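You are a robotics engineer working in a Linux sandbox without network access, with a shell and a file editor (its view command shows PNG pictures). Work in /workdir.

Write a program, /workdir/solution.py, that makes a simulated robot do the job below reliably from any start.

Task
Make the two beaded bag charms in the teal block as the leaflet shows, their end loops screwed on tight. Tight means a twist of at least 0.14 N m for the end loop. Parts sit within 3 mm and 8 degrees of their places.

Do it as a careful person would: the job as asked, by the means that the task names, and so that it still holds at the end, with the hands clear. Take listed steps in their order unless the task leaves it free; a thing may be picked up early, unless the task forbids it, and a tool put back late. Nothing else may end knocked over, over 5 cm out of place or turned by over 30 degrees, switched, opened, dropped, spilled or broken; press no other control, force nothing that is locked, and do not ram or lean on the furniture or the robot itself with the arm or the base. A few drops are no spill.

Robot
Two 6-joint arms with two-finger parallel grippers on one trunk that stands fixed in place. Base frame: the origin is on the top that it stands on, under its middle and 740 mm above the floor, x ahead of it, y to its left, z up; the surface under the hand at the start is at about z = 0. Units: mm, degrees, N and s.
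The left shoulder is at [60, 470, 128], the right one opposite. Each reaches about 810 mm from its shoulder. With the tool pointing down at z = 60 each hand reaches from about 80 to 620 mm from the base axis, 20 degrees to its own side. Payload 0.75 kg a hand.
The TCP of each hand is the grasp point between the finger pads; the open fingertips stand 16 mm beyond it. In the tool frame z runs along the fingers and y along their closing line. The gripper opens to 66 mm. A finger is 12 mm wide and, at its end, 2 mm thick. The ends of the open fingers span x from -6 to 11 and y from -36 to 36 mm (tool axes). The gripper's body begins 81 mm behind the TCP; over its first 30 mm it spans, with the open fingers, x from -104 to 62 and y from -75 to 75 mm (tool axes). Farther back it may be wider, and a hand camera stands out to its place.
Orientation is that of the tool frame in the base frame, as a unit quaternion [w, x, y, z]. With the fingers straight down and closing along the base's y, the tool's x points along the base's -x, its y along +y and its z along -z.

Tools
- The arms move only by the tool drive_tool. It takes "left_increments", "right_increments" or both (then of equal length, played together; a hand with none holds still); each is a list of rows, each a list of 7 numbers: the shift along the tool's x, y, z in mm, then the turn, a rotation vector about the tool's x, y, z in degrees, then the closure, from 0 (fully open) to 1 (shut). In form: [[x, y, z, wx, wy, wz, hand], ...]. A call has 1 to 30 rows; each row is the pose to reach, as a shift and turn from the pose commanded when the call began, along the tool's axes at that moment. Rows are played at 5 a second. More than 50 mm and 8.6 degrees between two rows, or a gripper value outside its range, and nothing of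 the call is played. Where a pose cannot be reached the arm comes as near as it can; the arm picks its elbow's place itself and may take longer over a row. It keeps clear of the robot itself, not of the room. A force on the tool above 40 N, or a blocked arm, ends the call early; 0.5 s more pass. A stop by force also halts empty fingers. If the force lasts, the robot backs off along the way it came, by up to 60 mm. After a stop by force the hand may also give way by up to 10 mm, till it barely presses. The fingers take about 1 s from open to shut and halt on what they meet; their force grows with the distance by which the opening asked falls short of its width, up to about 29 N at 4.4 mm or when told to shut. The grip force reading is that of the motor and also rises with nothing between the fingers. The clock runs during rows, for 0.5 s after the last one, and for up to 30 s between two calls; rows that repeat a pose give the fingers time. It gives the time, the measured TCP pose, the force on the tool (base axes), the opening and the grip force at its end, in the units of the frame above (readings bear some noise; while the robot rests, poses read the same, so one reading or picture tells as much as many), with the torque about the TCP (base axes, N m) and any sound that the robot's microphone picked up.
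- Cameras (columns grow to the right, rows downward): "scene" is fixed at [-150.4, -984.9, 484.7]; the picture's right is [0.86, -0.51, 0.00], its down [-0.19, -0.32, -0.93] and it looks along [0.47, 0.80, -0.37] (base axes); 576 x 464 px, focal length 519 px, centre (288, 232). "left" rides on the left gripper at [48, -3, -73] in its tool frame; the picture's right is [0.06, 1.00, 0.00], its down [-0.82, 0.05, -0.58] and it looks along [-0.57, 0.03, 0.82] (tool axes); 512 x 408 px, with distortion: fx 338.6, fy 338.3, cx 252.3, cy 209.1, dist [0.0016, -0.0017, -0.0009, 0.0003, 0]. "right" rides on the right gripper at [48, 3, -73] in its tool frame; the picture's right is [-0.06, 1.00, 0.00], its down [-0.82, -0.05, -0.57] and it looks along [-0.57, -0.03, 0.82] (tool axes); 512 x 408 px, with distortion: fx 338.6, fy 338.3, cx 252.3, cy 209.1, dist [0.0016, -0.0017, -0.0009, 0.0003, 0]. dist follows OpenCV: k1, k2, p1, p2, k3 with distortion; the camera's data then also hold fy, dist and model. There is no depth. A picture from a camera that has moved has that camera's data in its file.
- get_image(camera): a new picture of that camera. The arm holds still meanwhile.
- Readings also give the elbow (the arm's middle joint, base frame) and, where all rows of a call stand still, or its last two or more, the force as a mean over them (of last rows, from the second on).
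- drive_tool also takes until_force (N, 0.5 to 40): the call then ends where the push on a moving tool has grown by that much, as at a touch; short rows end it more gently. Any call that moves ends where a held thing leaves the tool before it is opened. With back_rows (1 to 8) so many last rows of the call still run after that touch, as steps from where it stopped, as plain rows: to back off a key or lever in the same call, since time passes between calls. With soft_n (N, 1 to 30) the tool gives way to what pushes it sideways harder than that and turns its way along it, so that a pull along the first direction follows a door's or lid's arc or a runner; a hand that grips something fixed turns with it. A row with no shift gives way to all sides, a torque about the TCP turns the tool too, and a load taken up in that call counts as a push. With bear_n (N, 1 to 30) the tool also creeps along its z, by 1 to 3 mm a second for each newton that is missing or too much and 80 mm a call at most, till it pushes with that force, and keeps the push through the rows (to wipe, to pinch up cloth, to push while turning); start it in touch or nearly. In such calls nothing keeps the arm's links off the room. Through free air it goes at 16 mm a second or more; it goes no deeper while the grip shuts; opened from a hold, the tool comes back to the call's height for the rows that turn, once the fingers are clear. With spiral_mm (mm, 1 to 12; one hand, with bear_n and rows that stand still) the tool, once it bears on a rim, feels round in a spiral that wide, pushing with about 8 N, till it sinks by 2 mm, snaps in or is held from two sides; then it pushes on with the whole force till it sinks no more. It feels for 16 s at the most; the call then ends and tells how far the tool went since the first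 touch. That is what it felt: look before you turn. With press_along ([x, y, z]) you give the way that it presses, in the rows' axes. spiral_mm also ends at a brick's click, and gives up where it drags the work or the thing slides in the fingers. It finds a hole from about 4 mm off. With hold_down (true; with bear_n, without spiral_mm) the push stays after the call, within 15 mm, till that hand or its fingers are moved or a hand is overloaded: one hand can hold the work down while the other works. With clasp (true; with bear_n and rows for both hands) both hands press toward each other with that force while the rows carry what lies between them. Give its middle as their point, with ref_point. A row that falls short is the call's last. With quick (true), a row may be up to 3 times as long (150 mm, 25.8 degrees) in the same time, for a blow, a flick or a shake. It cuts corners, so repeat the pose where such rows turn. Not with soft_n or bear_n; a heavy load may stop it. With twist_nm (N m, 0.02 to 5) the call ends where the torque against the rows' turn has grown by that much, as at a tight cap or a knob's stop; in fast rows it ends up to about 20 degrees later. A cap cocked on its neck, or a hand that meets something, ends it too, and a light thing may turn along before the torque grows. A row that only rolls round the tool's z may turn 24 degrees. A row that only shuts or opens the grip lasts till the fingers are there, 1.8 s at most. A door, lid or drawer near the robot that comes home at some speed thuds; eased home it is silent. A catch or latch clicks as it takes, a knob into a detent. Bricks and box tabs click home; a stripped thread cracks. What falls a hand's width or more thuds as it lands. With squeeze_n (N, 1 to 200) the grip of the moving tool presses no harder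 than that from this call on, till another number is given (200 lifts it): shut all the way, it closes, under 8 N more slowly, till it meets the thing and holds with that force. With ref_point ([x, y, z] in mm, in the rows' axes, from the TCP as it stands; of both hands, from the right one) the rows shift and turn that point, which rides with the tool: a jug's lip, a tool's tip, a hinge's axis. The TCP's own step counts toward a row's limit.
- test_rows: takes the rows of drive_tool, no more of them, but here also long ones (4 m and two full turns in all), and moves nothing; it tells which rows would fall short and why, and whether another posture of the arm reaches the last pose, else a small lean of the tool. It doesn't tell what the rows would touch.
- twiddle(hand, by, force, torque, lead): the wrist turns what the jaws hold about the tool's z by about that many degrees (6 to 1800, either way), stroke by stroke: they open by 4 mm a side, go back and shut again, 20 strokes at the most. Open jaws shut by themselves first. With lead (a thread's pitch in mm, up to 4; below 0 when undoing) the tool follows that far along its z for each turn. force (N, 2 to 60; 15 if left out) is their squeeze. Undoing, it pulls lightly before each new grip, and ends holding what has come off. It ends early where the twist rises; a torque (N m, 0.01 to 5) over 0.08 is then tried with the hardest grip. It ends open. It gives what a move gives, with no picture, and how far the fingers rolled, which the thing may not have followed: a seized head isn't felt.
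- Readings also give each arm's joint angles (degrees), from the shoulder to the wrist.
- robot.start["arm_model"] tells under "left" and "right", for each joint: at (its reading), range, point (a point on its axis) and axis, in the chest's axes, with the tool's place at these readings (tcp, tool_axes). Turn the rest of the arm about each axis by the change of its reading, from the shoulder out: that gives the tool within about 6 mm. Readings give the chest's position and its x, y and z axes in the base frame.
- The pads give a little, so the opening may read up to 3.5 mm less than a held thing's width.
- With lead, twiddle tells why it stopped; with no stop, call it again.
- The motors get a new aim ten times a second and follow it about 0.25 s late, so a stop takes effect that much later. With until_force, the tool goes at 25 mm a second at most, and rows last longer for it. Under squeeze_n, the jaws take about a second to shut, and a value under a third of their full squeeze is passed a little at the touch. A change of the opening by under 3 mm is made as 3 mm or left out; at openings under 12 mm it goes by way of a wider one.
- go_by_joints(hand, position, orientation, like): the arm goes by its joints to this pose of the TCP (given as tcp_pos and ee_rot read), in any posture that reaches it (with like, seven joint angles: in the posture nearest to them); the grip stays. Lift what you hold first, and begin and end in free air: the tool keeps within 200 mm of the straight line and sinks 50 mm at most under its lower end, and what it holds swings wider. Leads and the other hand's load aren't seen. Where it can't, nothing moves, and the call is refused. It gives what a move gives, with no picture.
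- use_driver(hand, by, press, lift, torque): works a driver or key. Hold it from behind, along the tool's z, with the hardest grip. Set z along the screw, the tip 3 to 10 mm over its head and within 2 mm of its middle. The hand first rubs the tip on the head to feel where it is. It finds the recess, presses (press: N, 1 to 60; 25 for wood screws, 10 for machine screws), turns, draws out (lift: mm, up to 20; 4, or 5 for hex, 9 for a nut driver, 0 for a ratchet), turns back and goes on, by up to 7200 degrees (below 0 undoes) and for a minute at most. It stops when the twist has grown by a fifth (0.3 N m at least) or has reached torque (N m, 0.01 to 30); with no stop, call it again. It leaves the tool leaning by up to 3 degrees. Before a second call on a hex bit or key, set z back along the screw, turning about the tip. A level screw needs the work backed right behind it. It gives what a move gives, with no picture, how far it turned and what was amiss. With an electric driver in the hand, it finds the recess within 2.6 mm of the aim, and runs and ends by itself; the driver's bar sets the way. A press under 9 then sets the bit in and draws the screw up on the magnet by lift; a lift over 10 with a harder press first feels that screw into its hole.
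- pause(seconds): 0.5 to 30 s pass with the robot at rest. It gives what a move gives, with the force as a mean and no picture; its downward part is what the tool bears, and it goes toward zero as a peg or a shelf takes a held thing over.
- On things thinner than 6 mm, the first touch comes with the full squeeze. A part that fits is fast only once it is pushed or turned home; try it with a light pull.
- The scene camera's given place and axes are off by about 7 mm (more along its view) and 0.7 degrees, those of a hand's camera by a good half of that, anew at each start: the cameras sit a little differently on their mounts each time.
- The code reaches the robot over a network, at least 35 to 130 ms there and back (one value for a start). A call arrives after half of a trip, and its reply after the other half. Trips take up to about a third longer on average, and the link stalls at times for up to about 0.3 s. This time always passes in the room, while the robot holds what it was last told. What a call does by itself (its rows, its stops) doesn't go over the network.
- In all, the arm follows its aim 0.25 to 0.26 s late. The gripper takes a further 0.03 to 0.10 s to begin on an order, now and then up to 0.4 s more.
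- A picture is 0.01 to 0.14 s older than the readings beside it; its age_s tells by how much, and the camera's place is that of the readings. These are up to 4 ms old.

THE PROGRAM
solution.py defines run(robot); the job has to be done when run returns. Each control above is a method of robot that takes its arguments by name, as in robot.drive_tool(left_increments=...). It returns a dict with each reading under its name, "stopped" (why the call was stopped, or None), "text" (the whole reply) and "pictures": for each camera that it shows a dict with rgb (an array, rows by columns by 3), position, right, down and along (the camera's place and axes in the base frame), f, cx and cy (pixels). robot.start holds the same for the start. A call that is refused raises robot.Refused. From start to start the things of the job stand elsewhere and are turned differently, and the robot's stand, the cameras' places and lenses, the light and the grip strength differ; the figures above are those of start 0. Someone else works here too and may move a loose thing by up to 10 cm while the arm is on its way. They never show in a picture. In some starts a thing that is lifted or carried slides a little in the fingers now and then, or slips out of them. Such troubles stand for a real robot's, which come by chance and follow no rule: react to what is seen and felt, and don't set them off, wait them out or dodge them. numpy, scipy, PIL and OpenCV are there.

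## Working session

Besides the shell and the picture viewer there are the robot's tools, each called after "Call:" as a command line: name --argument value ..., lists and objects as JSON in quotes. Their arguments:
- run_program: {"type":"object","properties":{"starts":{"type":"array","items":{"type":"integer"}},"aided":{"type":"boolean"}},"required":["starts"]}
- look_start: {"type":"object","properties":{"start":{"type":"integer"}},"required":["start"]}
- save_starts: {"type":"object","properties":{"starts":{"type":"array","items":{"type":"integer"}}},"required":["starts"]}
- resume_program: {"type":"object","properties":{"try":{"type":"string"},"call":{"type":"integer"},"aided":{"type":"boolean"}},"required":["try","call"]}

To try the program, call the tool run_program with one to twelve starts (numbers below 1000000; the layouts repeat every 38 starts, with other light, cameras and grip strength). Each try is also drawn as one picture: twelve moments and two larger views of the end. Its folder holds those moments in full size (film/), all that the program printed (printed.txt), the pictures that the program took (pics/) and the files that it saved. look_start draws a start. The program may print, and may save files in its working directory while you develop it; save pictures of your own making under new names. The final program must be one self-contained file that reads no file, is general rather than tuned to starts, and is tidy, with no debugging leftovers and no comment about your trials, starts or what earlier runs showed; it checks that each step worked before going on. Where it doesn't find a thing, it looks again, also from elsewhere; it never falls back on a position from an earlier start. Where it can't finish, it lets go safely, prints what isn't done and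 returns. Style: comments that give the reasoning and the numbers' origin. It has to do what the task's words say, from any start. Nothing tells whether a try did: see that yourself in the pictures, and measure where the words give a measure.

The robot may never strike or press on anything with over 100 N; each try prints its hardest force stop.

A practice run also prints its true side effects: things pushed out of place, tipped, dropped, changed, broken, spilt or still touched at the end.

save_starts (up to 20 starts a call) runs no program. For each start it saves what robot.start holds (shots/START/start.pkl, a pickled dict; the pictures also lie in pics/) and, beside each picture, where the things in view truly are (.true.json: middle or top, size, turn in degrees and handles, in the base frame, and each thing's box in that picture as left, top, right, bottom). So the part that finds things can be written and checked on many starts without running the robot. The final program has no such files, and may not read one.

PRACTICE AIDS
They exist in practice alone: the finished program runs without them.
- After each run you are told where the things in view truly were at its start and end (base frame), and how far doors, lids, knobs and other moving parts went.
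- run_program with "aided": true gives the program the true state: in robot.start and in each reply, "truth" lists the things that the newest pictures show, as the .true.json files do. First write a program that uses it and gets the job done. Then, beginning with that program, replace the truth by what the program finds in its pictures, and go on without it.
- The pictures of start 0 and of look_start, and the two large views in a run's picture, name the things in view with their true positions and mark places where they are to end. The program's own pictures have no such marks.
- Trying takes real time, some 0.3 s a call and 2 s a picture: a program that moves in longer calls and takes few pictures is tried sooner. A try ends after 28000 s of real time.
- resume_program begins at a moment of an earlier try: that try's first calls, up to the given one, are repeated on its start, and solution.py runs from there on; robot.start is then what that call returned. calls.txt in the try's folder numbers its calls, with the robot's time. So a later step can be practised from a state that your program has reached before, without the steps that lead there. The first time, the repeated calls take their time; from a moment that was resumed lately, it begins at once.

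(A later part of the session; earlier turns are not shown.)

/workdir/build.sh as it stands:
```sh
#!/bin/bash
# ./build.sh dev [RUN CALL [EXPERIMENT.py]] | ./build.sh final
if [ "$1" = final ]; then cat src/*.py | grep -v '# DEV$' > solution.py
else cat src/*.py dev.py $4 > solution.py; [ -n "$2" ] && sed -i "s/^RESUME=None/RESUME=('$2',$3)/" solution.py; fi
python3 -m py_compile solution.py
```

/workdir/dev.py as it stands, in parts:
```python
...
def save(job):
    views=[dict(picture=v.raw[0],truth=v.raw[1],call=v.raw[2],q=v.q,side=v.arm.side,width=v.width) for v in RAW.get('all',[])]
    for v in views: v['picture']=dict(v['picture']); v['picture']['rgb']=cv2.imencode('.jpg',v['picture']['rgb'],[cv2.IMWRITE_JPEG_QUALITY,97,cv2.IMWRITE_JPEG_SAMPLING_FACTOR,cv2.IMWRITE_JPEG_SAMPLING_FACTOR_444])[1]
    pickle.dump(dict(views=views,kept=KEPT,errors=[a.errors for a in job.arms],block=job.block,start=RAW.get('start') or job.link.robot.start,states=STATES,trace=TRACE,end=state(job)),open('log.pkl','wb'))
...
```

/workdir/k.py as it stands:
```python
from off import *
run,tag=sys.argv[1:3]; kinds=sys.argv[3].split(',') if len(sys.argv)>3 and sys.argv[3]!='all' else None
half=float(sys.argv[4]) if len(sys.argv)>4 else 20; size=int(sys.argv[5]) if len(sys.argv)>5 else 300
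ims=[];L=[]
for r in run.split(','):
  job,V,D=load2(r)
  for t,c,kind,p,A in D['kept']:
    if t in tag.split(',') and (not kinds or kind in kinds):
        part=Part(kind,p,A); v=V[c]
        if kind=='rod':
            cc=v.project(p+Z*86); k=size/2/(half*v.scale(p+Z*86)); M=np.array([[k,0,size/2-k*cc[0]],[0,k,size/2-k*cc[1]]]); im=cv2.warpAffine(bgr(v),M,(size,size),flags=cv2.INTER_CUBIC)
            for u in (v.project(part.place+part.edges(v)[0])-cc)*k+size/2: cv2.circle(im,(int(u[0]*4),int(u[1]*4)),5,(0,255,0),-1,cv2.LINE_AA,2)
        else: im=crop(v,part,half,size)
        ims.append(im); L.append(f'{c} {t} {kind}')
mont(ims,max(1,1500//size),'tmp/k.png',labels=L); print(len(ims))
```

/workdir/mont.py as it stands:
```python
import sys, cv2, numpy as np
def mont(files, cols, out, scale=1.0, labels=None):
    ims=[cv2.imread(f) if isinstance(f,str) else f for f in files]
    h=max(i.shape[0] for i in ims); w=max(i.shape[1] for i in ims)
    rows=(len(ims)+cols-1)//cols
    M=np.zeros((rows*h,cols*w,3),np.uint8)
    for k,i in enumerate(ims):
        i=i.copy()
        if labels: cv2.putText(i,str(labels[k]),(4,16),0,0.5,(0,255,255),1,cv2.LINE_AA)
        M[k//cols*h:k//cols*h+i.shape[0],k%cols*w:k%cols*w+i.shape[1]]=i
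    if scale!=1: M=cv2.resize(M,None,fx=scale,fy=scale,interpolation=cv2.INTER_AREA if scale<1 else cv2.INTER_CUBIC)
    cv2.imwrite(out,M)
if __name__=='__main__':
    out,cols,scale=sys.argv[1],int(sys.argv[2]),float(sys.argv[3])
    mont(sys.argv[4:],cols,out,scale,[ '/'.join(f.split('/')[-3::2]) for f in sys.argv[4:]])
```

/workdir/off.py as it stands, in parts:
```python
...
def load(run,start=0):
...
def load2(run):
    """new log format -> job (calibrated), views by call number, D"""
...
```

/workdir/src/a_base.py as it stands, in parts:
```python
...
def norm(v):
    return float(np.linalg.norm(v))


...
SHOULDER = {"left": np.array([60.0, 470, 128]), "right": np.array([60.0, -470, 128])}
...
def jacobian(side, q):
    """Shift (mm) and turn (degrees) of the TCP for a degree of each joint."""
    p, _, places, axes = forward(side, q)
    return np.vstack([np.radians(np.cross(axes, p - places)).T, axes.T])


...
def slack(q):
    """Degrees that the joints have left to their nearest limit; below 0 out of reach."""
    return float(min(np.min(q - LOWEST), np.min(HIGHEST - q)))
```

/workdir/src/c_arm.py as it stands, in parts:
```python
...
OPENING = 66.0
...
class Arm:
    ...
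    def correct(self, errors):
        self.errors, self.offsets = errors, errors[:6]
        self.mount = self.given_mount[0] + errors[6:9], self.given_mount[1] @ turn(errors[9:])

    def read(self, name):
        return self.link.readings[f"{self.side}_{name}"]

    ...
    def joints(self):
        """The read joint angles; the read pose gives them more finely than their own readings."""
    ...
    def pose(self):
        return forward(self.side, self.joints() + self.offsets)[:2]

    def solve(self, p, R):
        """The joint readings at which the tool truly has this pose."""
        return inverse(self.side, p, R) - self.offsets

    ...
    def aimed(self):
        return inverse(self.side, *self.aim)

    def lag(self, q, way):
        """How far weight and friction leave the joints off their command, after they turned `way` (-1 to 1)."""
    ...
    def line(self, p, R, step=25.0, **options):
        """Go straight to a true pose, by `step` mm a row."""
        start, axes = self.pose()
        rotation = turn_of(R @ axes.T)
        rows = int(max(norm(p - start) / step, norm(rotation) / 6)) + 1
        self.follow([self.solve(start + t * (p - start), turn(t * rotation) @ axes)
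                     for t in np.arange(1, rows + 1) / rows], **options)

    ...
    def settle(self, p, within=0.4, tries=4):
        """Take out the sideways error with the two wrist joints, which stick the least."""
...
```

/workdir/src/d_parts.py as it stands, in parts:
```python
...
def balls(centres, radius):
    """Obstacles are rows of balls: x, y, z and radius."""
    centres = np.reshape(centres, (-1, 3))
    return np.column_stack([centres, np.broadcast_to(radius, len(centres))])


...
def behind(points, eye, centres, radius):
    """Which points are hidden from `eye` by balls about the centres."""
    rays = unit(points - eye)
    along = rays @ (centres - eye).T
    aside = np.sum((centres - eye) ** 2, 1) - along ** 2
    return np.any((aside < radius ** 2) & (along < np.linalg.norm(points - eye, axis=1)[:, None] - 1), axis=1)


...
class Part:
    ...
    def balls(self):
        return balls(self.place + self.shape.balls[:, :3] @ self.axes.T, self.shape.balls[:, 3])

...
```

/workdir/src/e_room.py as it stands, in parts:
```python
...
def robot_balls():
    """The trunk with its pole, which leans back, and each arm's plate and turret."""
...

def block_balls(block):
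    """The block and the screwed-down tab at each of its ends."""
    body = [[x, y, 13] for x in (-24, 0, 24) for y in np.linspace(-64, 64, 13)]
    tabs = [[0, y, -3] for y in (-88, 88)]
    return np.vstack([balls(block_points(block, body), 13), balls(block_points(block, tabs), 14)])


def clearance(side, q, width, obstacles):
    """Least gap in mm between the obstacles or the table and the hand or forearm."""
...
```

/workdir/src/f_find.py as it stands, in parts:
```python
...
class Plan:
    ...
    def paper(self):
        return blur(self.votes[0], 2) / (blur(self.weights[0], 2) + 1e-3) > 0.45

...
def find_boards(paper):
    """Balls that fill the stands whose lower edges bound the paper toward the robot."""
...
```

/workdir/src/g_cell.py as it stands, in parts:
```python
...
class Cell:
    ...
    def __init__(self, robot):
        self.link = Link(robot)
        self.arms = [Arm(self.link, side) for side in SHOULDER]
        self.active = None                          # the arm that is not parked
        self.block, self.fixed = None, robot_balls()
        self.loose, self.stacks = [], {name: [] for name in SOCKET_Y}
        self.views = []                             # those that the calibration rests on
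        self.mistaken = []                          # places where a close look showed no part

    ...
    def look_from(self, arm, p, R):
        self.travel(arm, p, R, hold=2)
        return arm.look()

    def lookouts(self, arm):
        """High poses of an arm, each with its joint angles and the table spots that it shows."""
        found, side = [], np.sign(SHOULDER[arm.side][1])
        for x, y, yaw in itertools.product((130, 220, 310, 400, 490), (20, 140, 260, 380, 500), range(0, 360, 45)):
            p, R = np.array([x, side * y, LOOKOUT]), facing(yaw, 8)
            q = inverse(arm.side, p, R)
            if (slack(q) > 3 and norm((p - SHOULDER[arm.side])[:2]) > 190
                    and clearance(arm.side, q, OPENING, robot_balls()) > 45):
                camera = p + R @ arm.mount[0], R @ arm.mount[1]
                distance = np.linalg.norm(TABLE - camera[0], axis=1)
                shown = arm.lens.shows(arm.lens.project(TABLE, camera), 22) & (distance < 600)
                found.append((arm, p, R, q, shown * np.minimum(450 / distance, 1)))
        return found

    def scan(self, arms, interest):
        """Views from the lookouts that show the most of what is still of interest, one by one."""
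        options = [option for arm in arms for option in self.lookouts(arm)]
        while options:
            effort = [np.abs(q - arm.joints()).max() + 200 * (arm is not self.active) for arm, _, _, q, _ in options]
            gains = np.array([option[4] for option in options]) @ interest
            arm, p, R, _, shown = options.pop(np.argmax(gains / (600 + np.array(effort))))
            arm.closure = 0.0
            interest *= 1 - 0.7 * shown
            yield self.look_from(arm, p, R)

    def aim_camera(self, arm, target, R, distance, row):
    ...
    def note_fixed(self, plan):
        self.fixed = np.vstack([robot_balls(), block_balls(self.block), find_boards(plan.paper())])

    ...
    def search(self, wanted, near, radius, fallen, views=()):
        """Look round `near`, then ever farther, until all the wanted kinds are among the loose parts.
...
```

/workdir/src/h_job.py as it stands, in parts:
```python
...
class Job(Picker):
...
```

View /workdir/tmp/k.png

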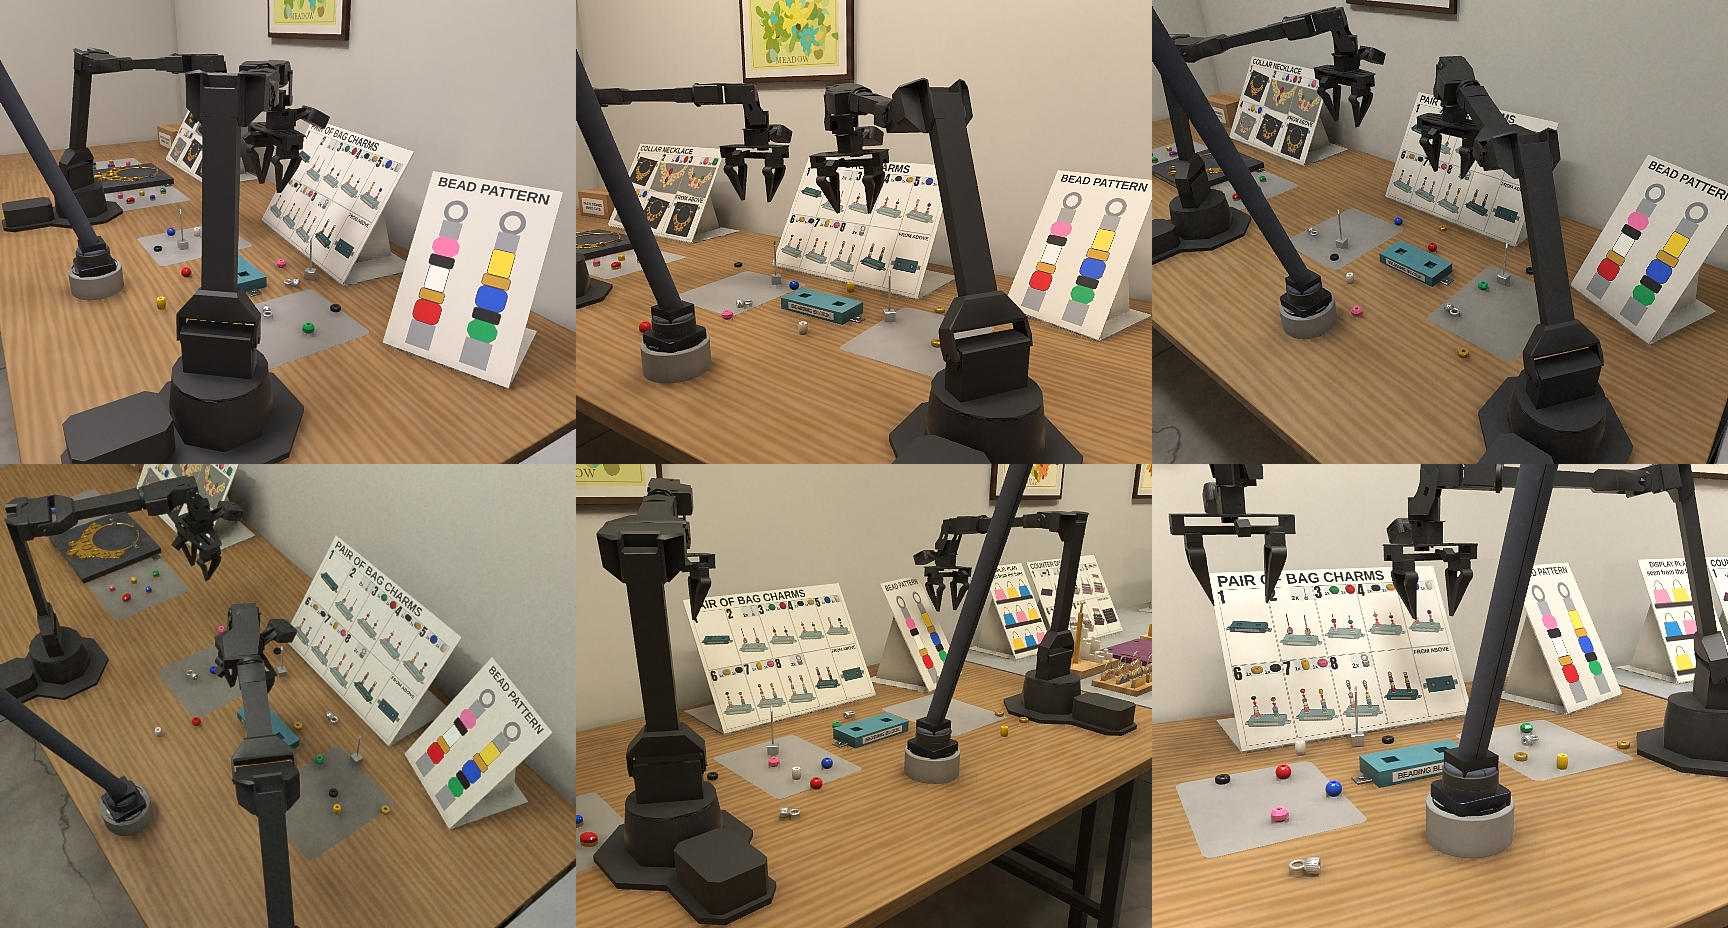

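```bash
cd /workdir; python - <<'E'
def sub(p,a,b):
    s=open(p).read(); assert s.count(a)==1,(p,a,s.count(a)); open(p,'w').write(s.replace(a,b))
sub('src/e_room.py','''def block_balls(block):''','''def wall_ball(block):
    """The wall as one huge ball: the block is screwed down 400 mm in front of it.

    A block that is not yet found is taken to be as near as the trunk lets it be.
    """
    return balls([(95 if block is None else block[0]) + 395 + 1e5, 0, 300], 1e5)


def block_balls(block):''')
sub('src/g_cell.py','self.block, self.fixed = None, robot_balls()','self.block, self.fixed = None, np.vstack([robot_balls(), wall_ball(None)])')
sub('src/g_cell.py','''        found, side = [], np.sign(SHOULDER[arm.side][1])
''','''        found, side = [], np.sign(SHOULDER[arm.side][1])
        tall = np.vstack([robot_balls(), wall_ball(self.block)])
''')
sub('src/g_cell.py','''            if (slack(q) > 3 and norm((p - SHOULDER[arm.side])[:2]) > 190
                    and clearance(arm.side, q, OPENING, robot_balls()) > 45):''','''            if slack(q) > 3 and norm((p - SHOULDER[arm.side])[:2]) > 190 and clearance(arm.side, q, OPENING, tall) > 45:''')
sub('src/g_cell.py','self.fixed = np.vstack([robot_balls(), block_balls(self.block), find_boards(plan.paper())])','self.fixed = np.vstack([robot_balls(), wall_ball(self.block), block_balls(self.block), find_boards(plan.paper())])')
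sub('src/g_cell.py','''            yield self.look_from(arm, p, R)
''','''            with contextlib.suppress(Trouble):      # a lookout that cannot be reached is left out
                yield self.look_from(arm, p, R)
''')
sub('src/d_parts.py','''    return np.any((aside < radius ** 2) & (along < np.linalg.norm(points - eye, axis=1)[:, None] - 1), axis=1)''','''    between = (along > 0) & (along < np.linalg.norm(points - eye, axis=1)[:, None] - 1)
    return np.any(between & (aside < radius ** 2), axis=1)''')
E
python st.py 030 | cut -c1-170 | grep -v '^held\|^placed'; cat > z4.py <<'E'
from off import *
job,V,D=load2('030_start20'); job.block=None
for b in (None,np.array([110,60,0]),np.array([360,0,0])):
    job.block=b
    L=job.lookouts(job.arms[0]); print(len(L),np.unique([l[1][0] for l in L],return_counts=True))
E
python z4.py
```

```text
taken bar 10 x [1.6  1.78 2.85 3.86 3.9 ] | dx [-0.5  -0.46 -0.25  0.16  0.3 ] | rz [-0.3  -0.26  0.25  0.76  0.9 ] | match [0.76 0.79 0.88 0.94 0.95]
taken bead 61 x [1.1 2.  3.2 4.5 5.7] | dx [-1.  -0.5 -0.1  0.4  2. ] | rz [-10.8  -5.9   0.    6.9  12.4] | match [0.5  0.64 0.85 0.94 1.  ]
taken loop 26 x [1.5  1.72 3.4  4.85 5.1 ] | dx [-0.8  -0.6  -0.1   0.28  0.3 ] | rz [-7.9  -2.78  0.15  3.6   6.1 ] | match [0.48 0.5  0.65 0.8  0.82]
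   ! 030_start21 510 751 taken loop [ 4.7  0.1 11.2] [ 0.   0.1 -0.2] [-0.2 -0.1  1.8] 0.48
   ! 030_start21 527 770 taken loop [ 2.9  0.3 10.6] [-0.2  0.3  0. ] [0.1 0.4 1.6] 0.49
   ! 030_start21 515 758 held loop [ 4.7  0.1 11.2] [-0.1  0.  -0. ] [-0.   0.2  3.3] 0.43 far
rod  61 x [-1.  -0.2  0.4  1.3  1.9] | y [-1.  -0.5  0.1  0.6  0.7] | score [ 3.5  5.8  8.4 11.7 13.9] | match [0.67 0.74 0.88 1.   1.  ]
   ! 030_start21 159 256 rod [ 1.1 -0.   0. ] 3.5 0.79
entry  50 z [-9.3  -7.81 -6.7  -5.8  -5.  ] | F [0.9  1.64 2.5  3.45 3.7 ]
touch  11 z [-5.9  -5.85 -5.4  -2.85 -0.7 ] | F [ 5.2  6.1  9.5 10.7 11.4]
   ! 030_start21 398 566 touch (0, 0) [ 1.3 -2.5 -0.7] [0.3, 0.7, 10.0]
   ! 030_start21 412 579 touch (1.3, 0) [-0.6  0.2 -5.8] [1.0, -2.7, 5.2]
down  97 z [-2.4 -1.2  0.   0.9  1.4]
seated  10 z [-0.4  -0.18  0.35  1.06  1.1 ]
bottom  50 z [-0.8  -0.55  0.15  1.3   1.5 ]
again bar 10 score [61.   64.15 78.5  84.85 88.  ] | match [0.67 0.67 0.79 0.86 0.86]
again bead 61 score [49. 59. 69. 75. 77.] | match [0.61 0.82 0.96 1.   1.  ]
again loop 28 score [ 8.  26.1 55.5 78.6 80. ] | match [0.51 0.62 0.79 0.96 0.96]
   ! 030_start22 347 526 again loop [ 36.5 280.1   8. ] [-4.6 -3.2 -0. ] 90 8 0.51 0.45
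   T 030_start20 17 29 Traceback (most recent call last):
   T 030_start21 401 568 caught? [ 0.2 -0.7  8. ] 53.02084 26.721613
grip [23, 24, 26, 28, 33]
64 (array([130., 220., 310.]), array([19, 17, 28]))
64 (array([130., 220., 310.]), array([19, 17, 28]))
100 (array([130., 220., 310., 400., 490.]), array([19, 17, 28, 24, 12]))
```

```bash
cd /workdir; sed -n '/== PUT loop left/,/started/p' runs/030_start21/notes.txt | cut -c1-130; sed -n '/== PUT loop left/,/taken/p' runs/030_start22/notes.txt | cut -c1-130;  python k.py 030_start21 held,rod loop,rod 22 300; cp tmp/k.png tmp/k3.png; python k.py 030_start22 hover loop 35 300
```

```text
345 492 == PUT loop left
345 492 fetch loop left [320.1 109.    8. ] 60 0 7.3 [365.4  46.4  21. ]
348 501 again loop [319.1 108.9   8. ] [-1. -0. -0.] 90 80 0.96 0.13
351 504 down loop [-0.7  1.  -0.2]
352 505 gripped 15.1 28.0
353 505 taken loop [ 4.   0.  12.2] [ 0.2  0.  -0.2] [-0.  -0.4 -2.4] 0.65
356 511 held loop [ 4.   0.  12.2] [ 0.   0.1 -0. ] [ 0.1 -0.4  2.7] 0.62 
358 514 set down [-0.3 -0.8  0.1]
360 517 fetch loop left [364.7  49.6   8. ] 95 -40 10.1 [364.2  57.6  17.2]
365 526 again loop [366.7  47.6   8. ] [ 1.9 -2.   0. ] 90 66 0.96 0.16
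368 529 down loop [-1.   0.1  0. ]
369 530 gripped 14.4 28.6
370 530 taken loop [ 1.8 -0.  12.3] [-0.4 -0.  -0.7] [ 0.1 -1.4  0.1] 0.82
374 539 held loop [ 1.8 -0.  12.3] [-0.2  0.1 -0. ] [-0.1 -2.3 -0.7] 0.77 
376 541 set down [ 0.9 -0.8  2.3]
378 543 fetch loop left [366.   48.5   6. ] 7 0 6.6 None
382 550 again loop [365.3  51.    6. ] [-0.7  2.5 -0. ] 0 50 0.72 0.13
385 554 down loop [ 0.1 -0.1  0.2]
386 555 gripped 14.3 28.6
387 555 taken loop [ 3.4 -0.1 11. ] [-0.6 -0.1 -0.1] [-0.2 -0.2  4.2] 0.79
391 559 held loop [ 3.4 -0.1 11. ] [ 0.1  0.3 -0. ] [ 0.3 -0.3 -3.6] 0.7 
391 559 rod [-0.1 -0.   0. ] 8.1 0.88
397 565 over [-0.7 -0.1  3.3] [ 0.9 -1.3 10.5]
398 566 touch (0, 0) [ 1.3 -2.5 -0.7] [0.3, 0.7, 10.0]
401 568 caught? [ 0.2 -0.7  8. ] 53.02084 26.721613
405 571 held loop [ 3.5  0.2 11. ] [0. 0. 0.] [-0.2  0.1 -0.2] 0.73 
405 571 rod [-0.  -0.5  0. ] 7.7 0.89
411 577 over [-0.2 -0.6  6. ] [ 0.3 -0.9 10.2]
412 579 touch (1.3, 0) [-0.6  0.2 -5.8] [1.0, -2.7, 5.2]
414 585 started -135 135 [-7.1  0.1 -6.6] [3.3, -6.8, 9.7] 0.024701109861791942
344 518 == PUT loop left
344 518 fetch loop left [ 41.1 283.3   8. ] -120 -40 10.0 [315.   32.6  17.2]
347 526 again loop [ 36.5 280.1   8. ] [-4.6 -3.2 -0. ] 90 8 0.51 0.45
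352 534 found loop [ 27.7 304.3   8. ] 90 48 2
352 534 fetch loop left [ 27.7 304.3   8. ] -120 -40 9.4 [315.   32.6  17.2]
355 540 again loop [ 31.9 301.9   8. ] [ 4.2 -2.5 -0. ] 90 74 0.84 0.13
358 543 down loop [0.3 0.2 0.9]
359 544 gripped 15.2 24.2
360 544 taken loop [ 2.2  0.  10.9] [-0.6  0.  -0.7] [ 1.1 -1.  -1.3] 0.59
21
6
```

View /workdir/tmp/k3.png

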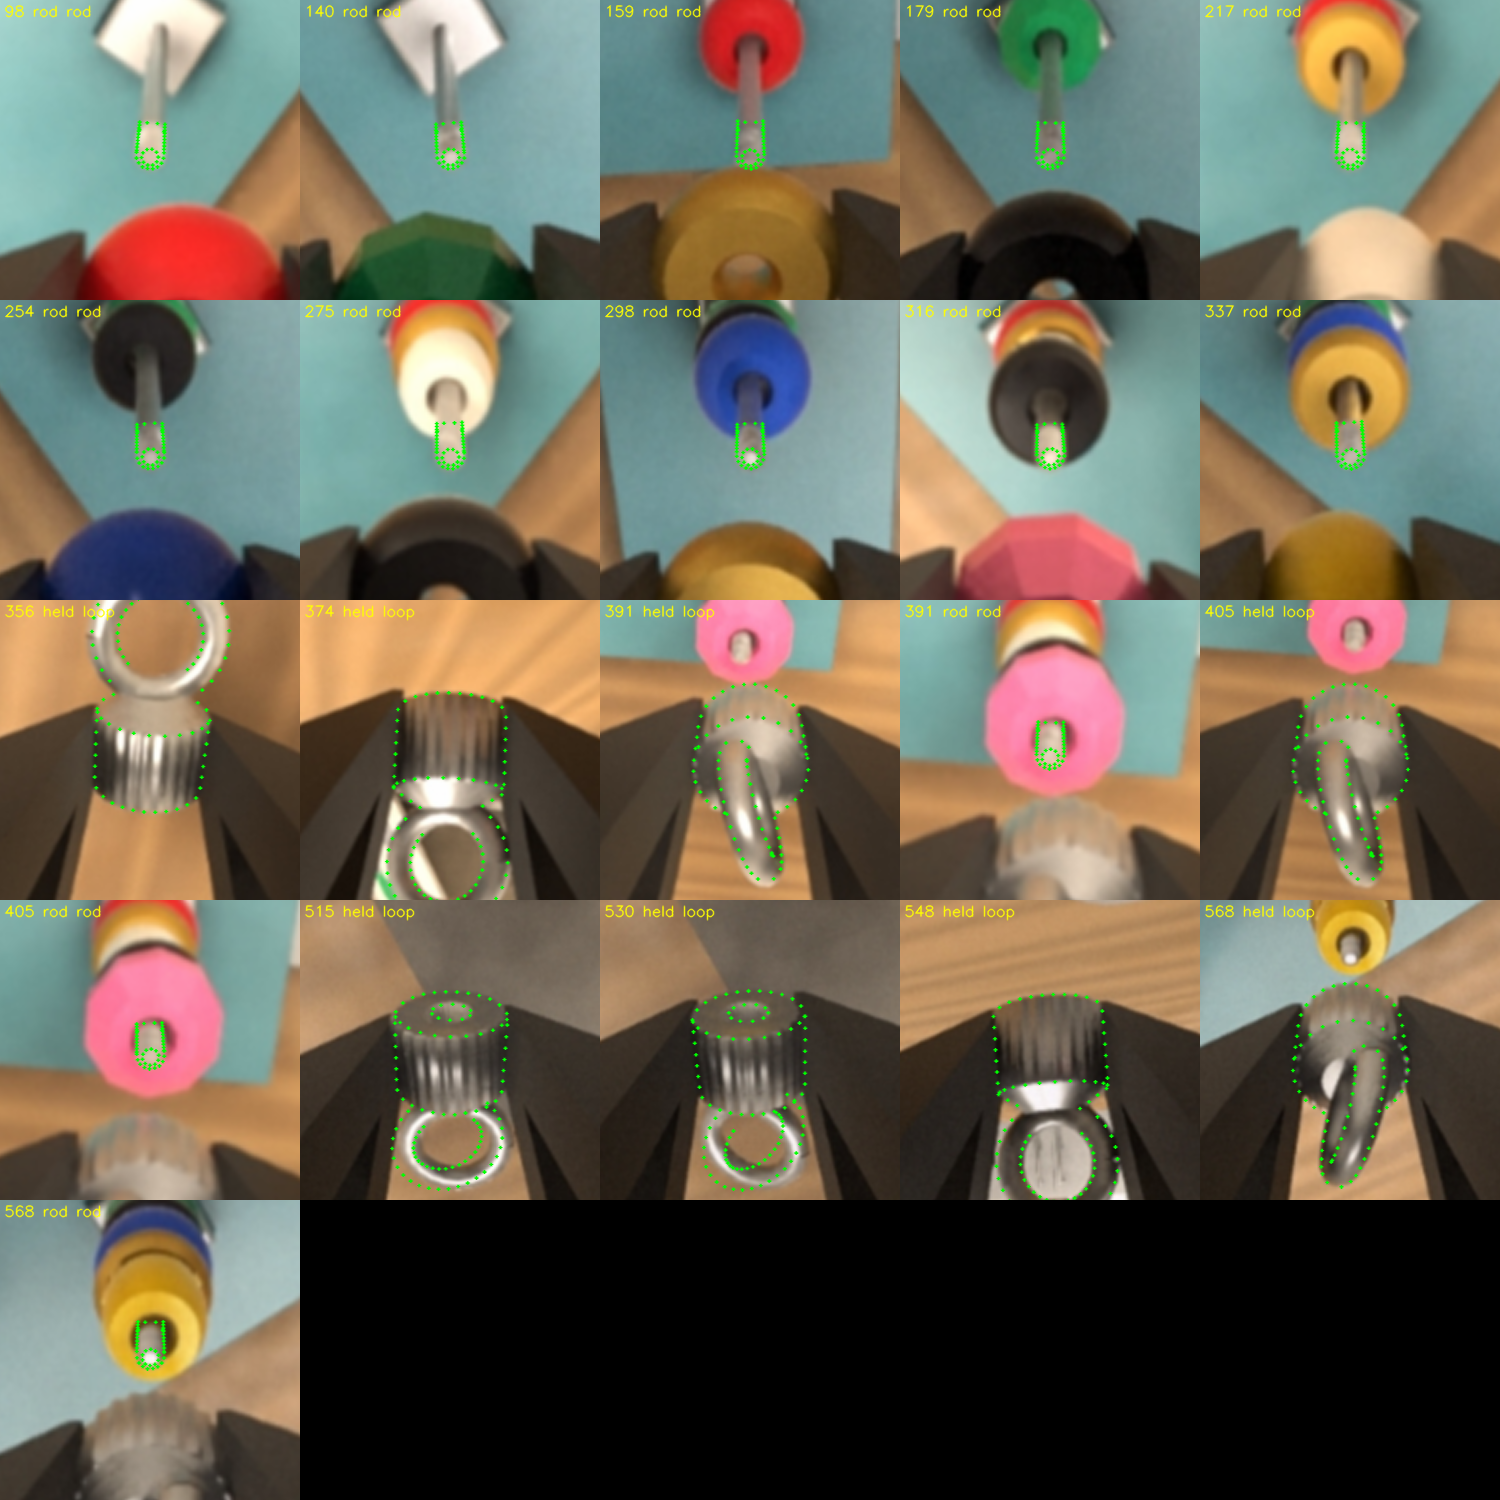

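View /workdir/tmp/k.png

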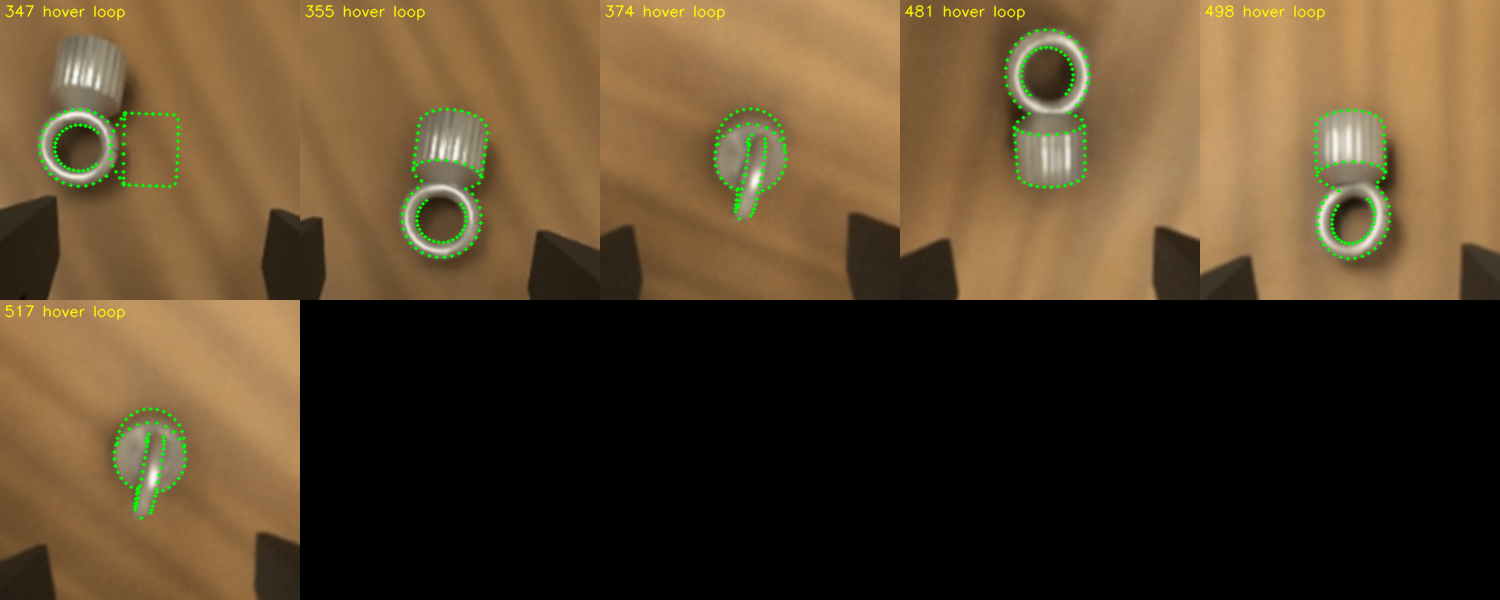

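```bash
cd /workdir; python - <<'E'
import re,glob,numpy as np
np.set_printoptions(precision=2,suppress=True,linewidth=150)
A=[];names=[]
for f in sorted(glob.glob('runs/0[23][0-9]_start*/notes.txt')):
    if int(f[5:8])<26: continue
    L=open(f).read().split('\n')
    for i,l in enumerate(L):
        if ' over ' in l and re.search(' (entry|touch) ',L[i+1]):
            a=[float(x) for x in re.findall(r'-?\d+\.\d*',l.split('over')[1])]
            b=[float(x) for x in re.findall(r'-?\d+\.\d*',L[i+1].split(') ')[1])]
            n=int(l.split()[0])-int(L[i-1].split()[0])-2
            A.append(a+b[:3]+[n,'touch' in L[i+1]]); names.append(f[5:16]+' '+l.split()[0])
A=np.array(A); print(len(A))
for nm,v in (('first',np.hypot(A[:,0],A[:,1])),('after',np.hypot(A[:,3],A[:,4])),('z',A[:,5]),('n',A[:,9]),('entryxy',np.hypot(A[:,6],A[:,7]))): print(nm,np.percentile(v,[5,25,50,75,95,100]))
for n,a in zip(names,A):
    if np.hypot(a[3],a[4])>0.65 or a[5]>7 or np.hypot(a[6],a[7])>2.0: print(n,a)
E
```

```text
201
first [0.14 0.4  0.63 0.94 1.52 2.64]
after [0.1  0.22 0.32 0.41 0.95 1.71]
z [ 1.7  3.   3.7  4.3  5.7 10.5]
n [0. 0. 2. 4. 4. 4.]
entryxy [0.1  0.3  0.5  0.72 1.33 2.82]
026_start1/ 280 [ 0.4 -0.5  3.3  0.7  0.7  3.2 -0.3 -1.  -7.8  4.   0. ]
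026_start4/ 162 [ 0.4 -0.5  4.1  0.3 -0.8  4.5 -0.1  0.  -6.4  4.   0. ]
026_start6/ 353 [ 0.5 -0.1  5.1  0.6  0.6  9.  -0.1  0.1 -6.   4.   0. ]
027_start10 180 [-0.4 -0.2  4.1 -0.2  0.7  3.6 -0.1 -0.4 -6.6  4.   0. ]
027_start10 357 [ 0.2 -0.7  4.4  0.6  1.2  4.6 -0.1 -0.1 -6.4  4.   0. ]
027_start10 630 [-0.4 -0.9  4.1  0.4 -0.4  8.3  0.9 -0.9 -2.4  4.   1. ]
028_start3/ 179 [ 0.4 -0.5  3.6 -0.7  0.3  2.6  0.1 -0.5 -6.9  4.   0. ]
028_start3/ 500 [ 1.1 -0.3  2.7  0.7 -0.5  2.1  0.5 -0.4 -7.7  4.   0. ]
029_start13 182 [-0.4  1.   4.   1.2 -0.3  4.1 -0.1  0.6 -6.5  4.   0. ]
029_start13 485 [ 0.1 -0.4  2.9  0.8 -0.1  2.9  0.3  1.1 -5.2  4.   1. ]
029_start14 147 [ 0.7 -0.6  1.9 -0.8 -0.8  1.1  0.4  0.4 -6.7  4.   0. ]
029_start14 316 [ 0.1  0.6  5.3  0.4 -0.7  5.1  0.2 -0.1 -7.5  4.   0. ]
029_start16 388 [ 0.6  0.4  4.8  0.5  1.2  4.1  1.4 -0.2 -5.7  4.   1. ]
029_start17 341 [-1.  -0.5  2.7 -0.4  1.1  3.9 -0.2  0.2 -6.4  4.   0. ]
029_start18 220 [ 0.2 -0.4  3.6  0.4 -0.6  3.3  0.2  0.2 -6.6  4.   0. ]
029_start18 526 [ 1.4 -0.6  4.3 -0.3 -0.8  4.   0.4  1.5 -4.9  4.   1. ]
030_start19 176 [ 0.7  0.5  6.6  0.2 -0.3  7.6 -0.1 -0.4 -7.1  2.   0. ]
030_start19 316 [-0.4 -0.3  3.6  1.1 -0.4  3.7  0.2 -0.6 -6.7  4.   0. ]
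030_start21 104 [ 0.1  0.4  3.6 -0.2 -0.9  6.  -0.   1.  -6.3  4.   0. ]
030_start21 281 [-1.1 -0.9  6.   0.8  0.3  8.4 -0.5  0.  -5.3  4.   0. ]
030_start21 397 [-0.7 -0.1  3.3  0.9 -1.3 10.5  1.3 -2.5 -0.7  4.   1. ]
030_start21 411 [-0.2 -0.6  6.   0.3 -0.9 10.2 -0.6  0.2 -5.8  4.   1. ]
030_start22 199 [ 0.2 -0.8  3.9  0.6 -1.6  5.5  0.2  0.2 -7.5  4.   0. ]
030_start22 339 [ 2.5 -0.1  3.6  0.9  0.1  3.2  0.2  0.2 -7.2  4.   0. ]
030_start22 390 [ 0.7 -0.   2.7  0.7 -0.4  2.1  0.6  0.4 -5.5  4.   1. ]
030_start22 532 [-0.6 -0.4  3.2  1.  -0.2  2.6  0.1  1.5 -5.6  4.   1. ]
030_start23 351 [-1.4 -1.5  3.9  0.1  0.8  0.6  0.  -0.1 -5.   4.   1. ]
030_start24 226 [-0.6 -0.4  3.9 -0.4 -0.6  4.   0.4 -0.4 -6.5  4.   0. ]
```

```bash
cd /workdir; cat > z5.py <<'E'
from off import *
import re
rows=[]
for f in sorted(glob.glob('runs/0[23][0-9]_start*/notes.txt')):
    if int(f[5:8])<28 or 'start20' in f: continue
    run=f.split('/')[1]; D=pickle.load(open(f'runs/{run}/log.pkl','rb'))
    class Rb: pass
    Rb.start=D['start']; job=Job(Rb)
    for a,e in zip(job.arms,D['errors']): a.correct(e)
    T={c:(r,aims) for c,n,r,aims,h in D['trace']}
    L=open(f).read().split('\n'); side=None
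    for i,l in enumerate(L):
        if ' fetch ' in l: side=l.split()[4]
        if ' over ' in l:
            c1=int(l.split()[0]); c0=int(L[i-1].split()[0])+2
            arm=job.arms[side=='right']; seq=[]
            for c in range(c0,c1+1):
                if c not in T: break
                job.link.readings=T[c][0]; q=arm.joints(); arm.aim=T[c][1][side=='right']; seq.append((q,arm.aimed(),arm.pose()[0]))
            a=[float(x) for x in re.findall(r'-?\d+\.\d*',l.split('over')[1])]
            goal=seq[0][2]-a[:3]
            for k in range(len(seq)-1):
                q,aim,p=seq[k]; q2,aim2,p2=seq[k+1]
                step=np.zeros(6); step[3:5]=np.linalg.solve(jacobian(side,q+arm.offsets)[:2,3:5],(goal-p)[:2])
                rows.append(np.r_[k,step,q2-q,aim2-q+arm.lag(q,0),(p-goal)[:2],(p2-goal)[:2],q])
np.save('tmp/settle.npy',rows)
E
python z5.py; python - <<'E'
import numpy as np, cv2
np.set_printoptions(precision=3,suppress=True,linewidth=150)
R=np.load('/workdir/tmp/settle.npy'); print(len(R))
k=R[:,0]; step=R[:,1:7]; mv=R[:,7:13]; cmd=R[:,13:19]
for kk in range(4):
    m=k==kk; print(kk,m.sum(),'moves sd',mv[m].std(0),'mean',mv[m].mean(0),'err',np.median(np.hypot(*R[m,19:21].T)),np.median(np.hypot(*R[m,21:23].T)))
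im=np.full((500,1500,3),255,np.uint8)
for j,(xx,yy) in enumerate(((cmd[:,3],mv[:,3]),(cmd[:,4],mv[:,4]),(step[:,4],mv[:,4]))):
    cv2.line(im,(j*500,250),(j*500+500,250),0); cv2.line(im,(j*500+250,0),(j*500+250,500),0); cv2.line(im,(j*500,500),(j*500+500,0),(200,200,200))
    for x,y,kk in zip(xx,yy,k): cv2.circle(im,(int(j*500+250+x*250),int(250-y*250)),3,[(255,0,0),(0,160,0),(0,0,255),(0,0,0)][int(min(kk,3))],-1)
cv2.imwrite('/workdir/tmp/k.png',im)
E
```

```text
301
0 108 moves sd [0.044 0.055 0.121 0.209 0.271 0.081] mean [-0.006  0.016  0.016  0.056 -0.071 -0.011] err 0.7615773105863792 0.6097640707610106
1 85 moves sd [0.043 0.046 0.129 0.182 0.235 0.088] mean [-0.008 -0.002  0.003  0.039 -0.059 -0.024] err 0.6867227722416248 0.5095367565297905
2 60 moves sd [0.048 0.046 0.119 0.197 0.266 0.063] mean [-0.002  0.001 -0.001 -0.004  0.053  0.004] err 0.6424871250713076 0.7161012725688588
3 48 moves sd [0.031 0.043 0.132 0.209 0.264 0.067] mean [-0.004 -0.012 -0.    -0.017 -0.057  0.009] err 0.7981807458336867 0.5696280699435359
```

View /workdir/tmp/k.png

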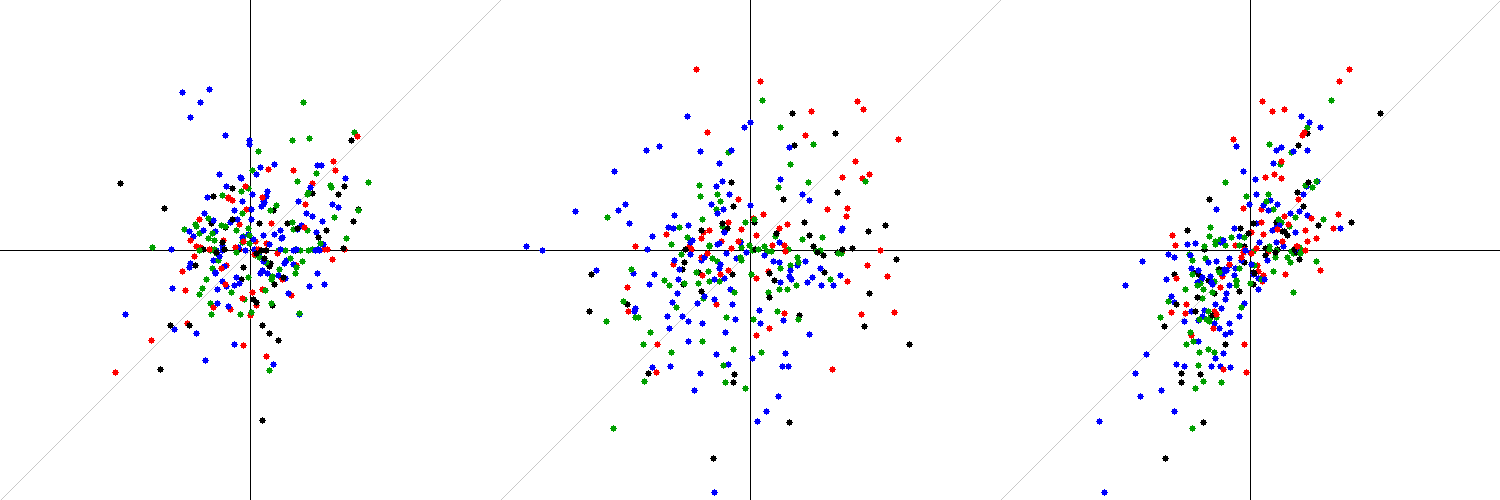

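```bash
cd /workdir; ./build.sh dev
```

```text
(no output)
```

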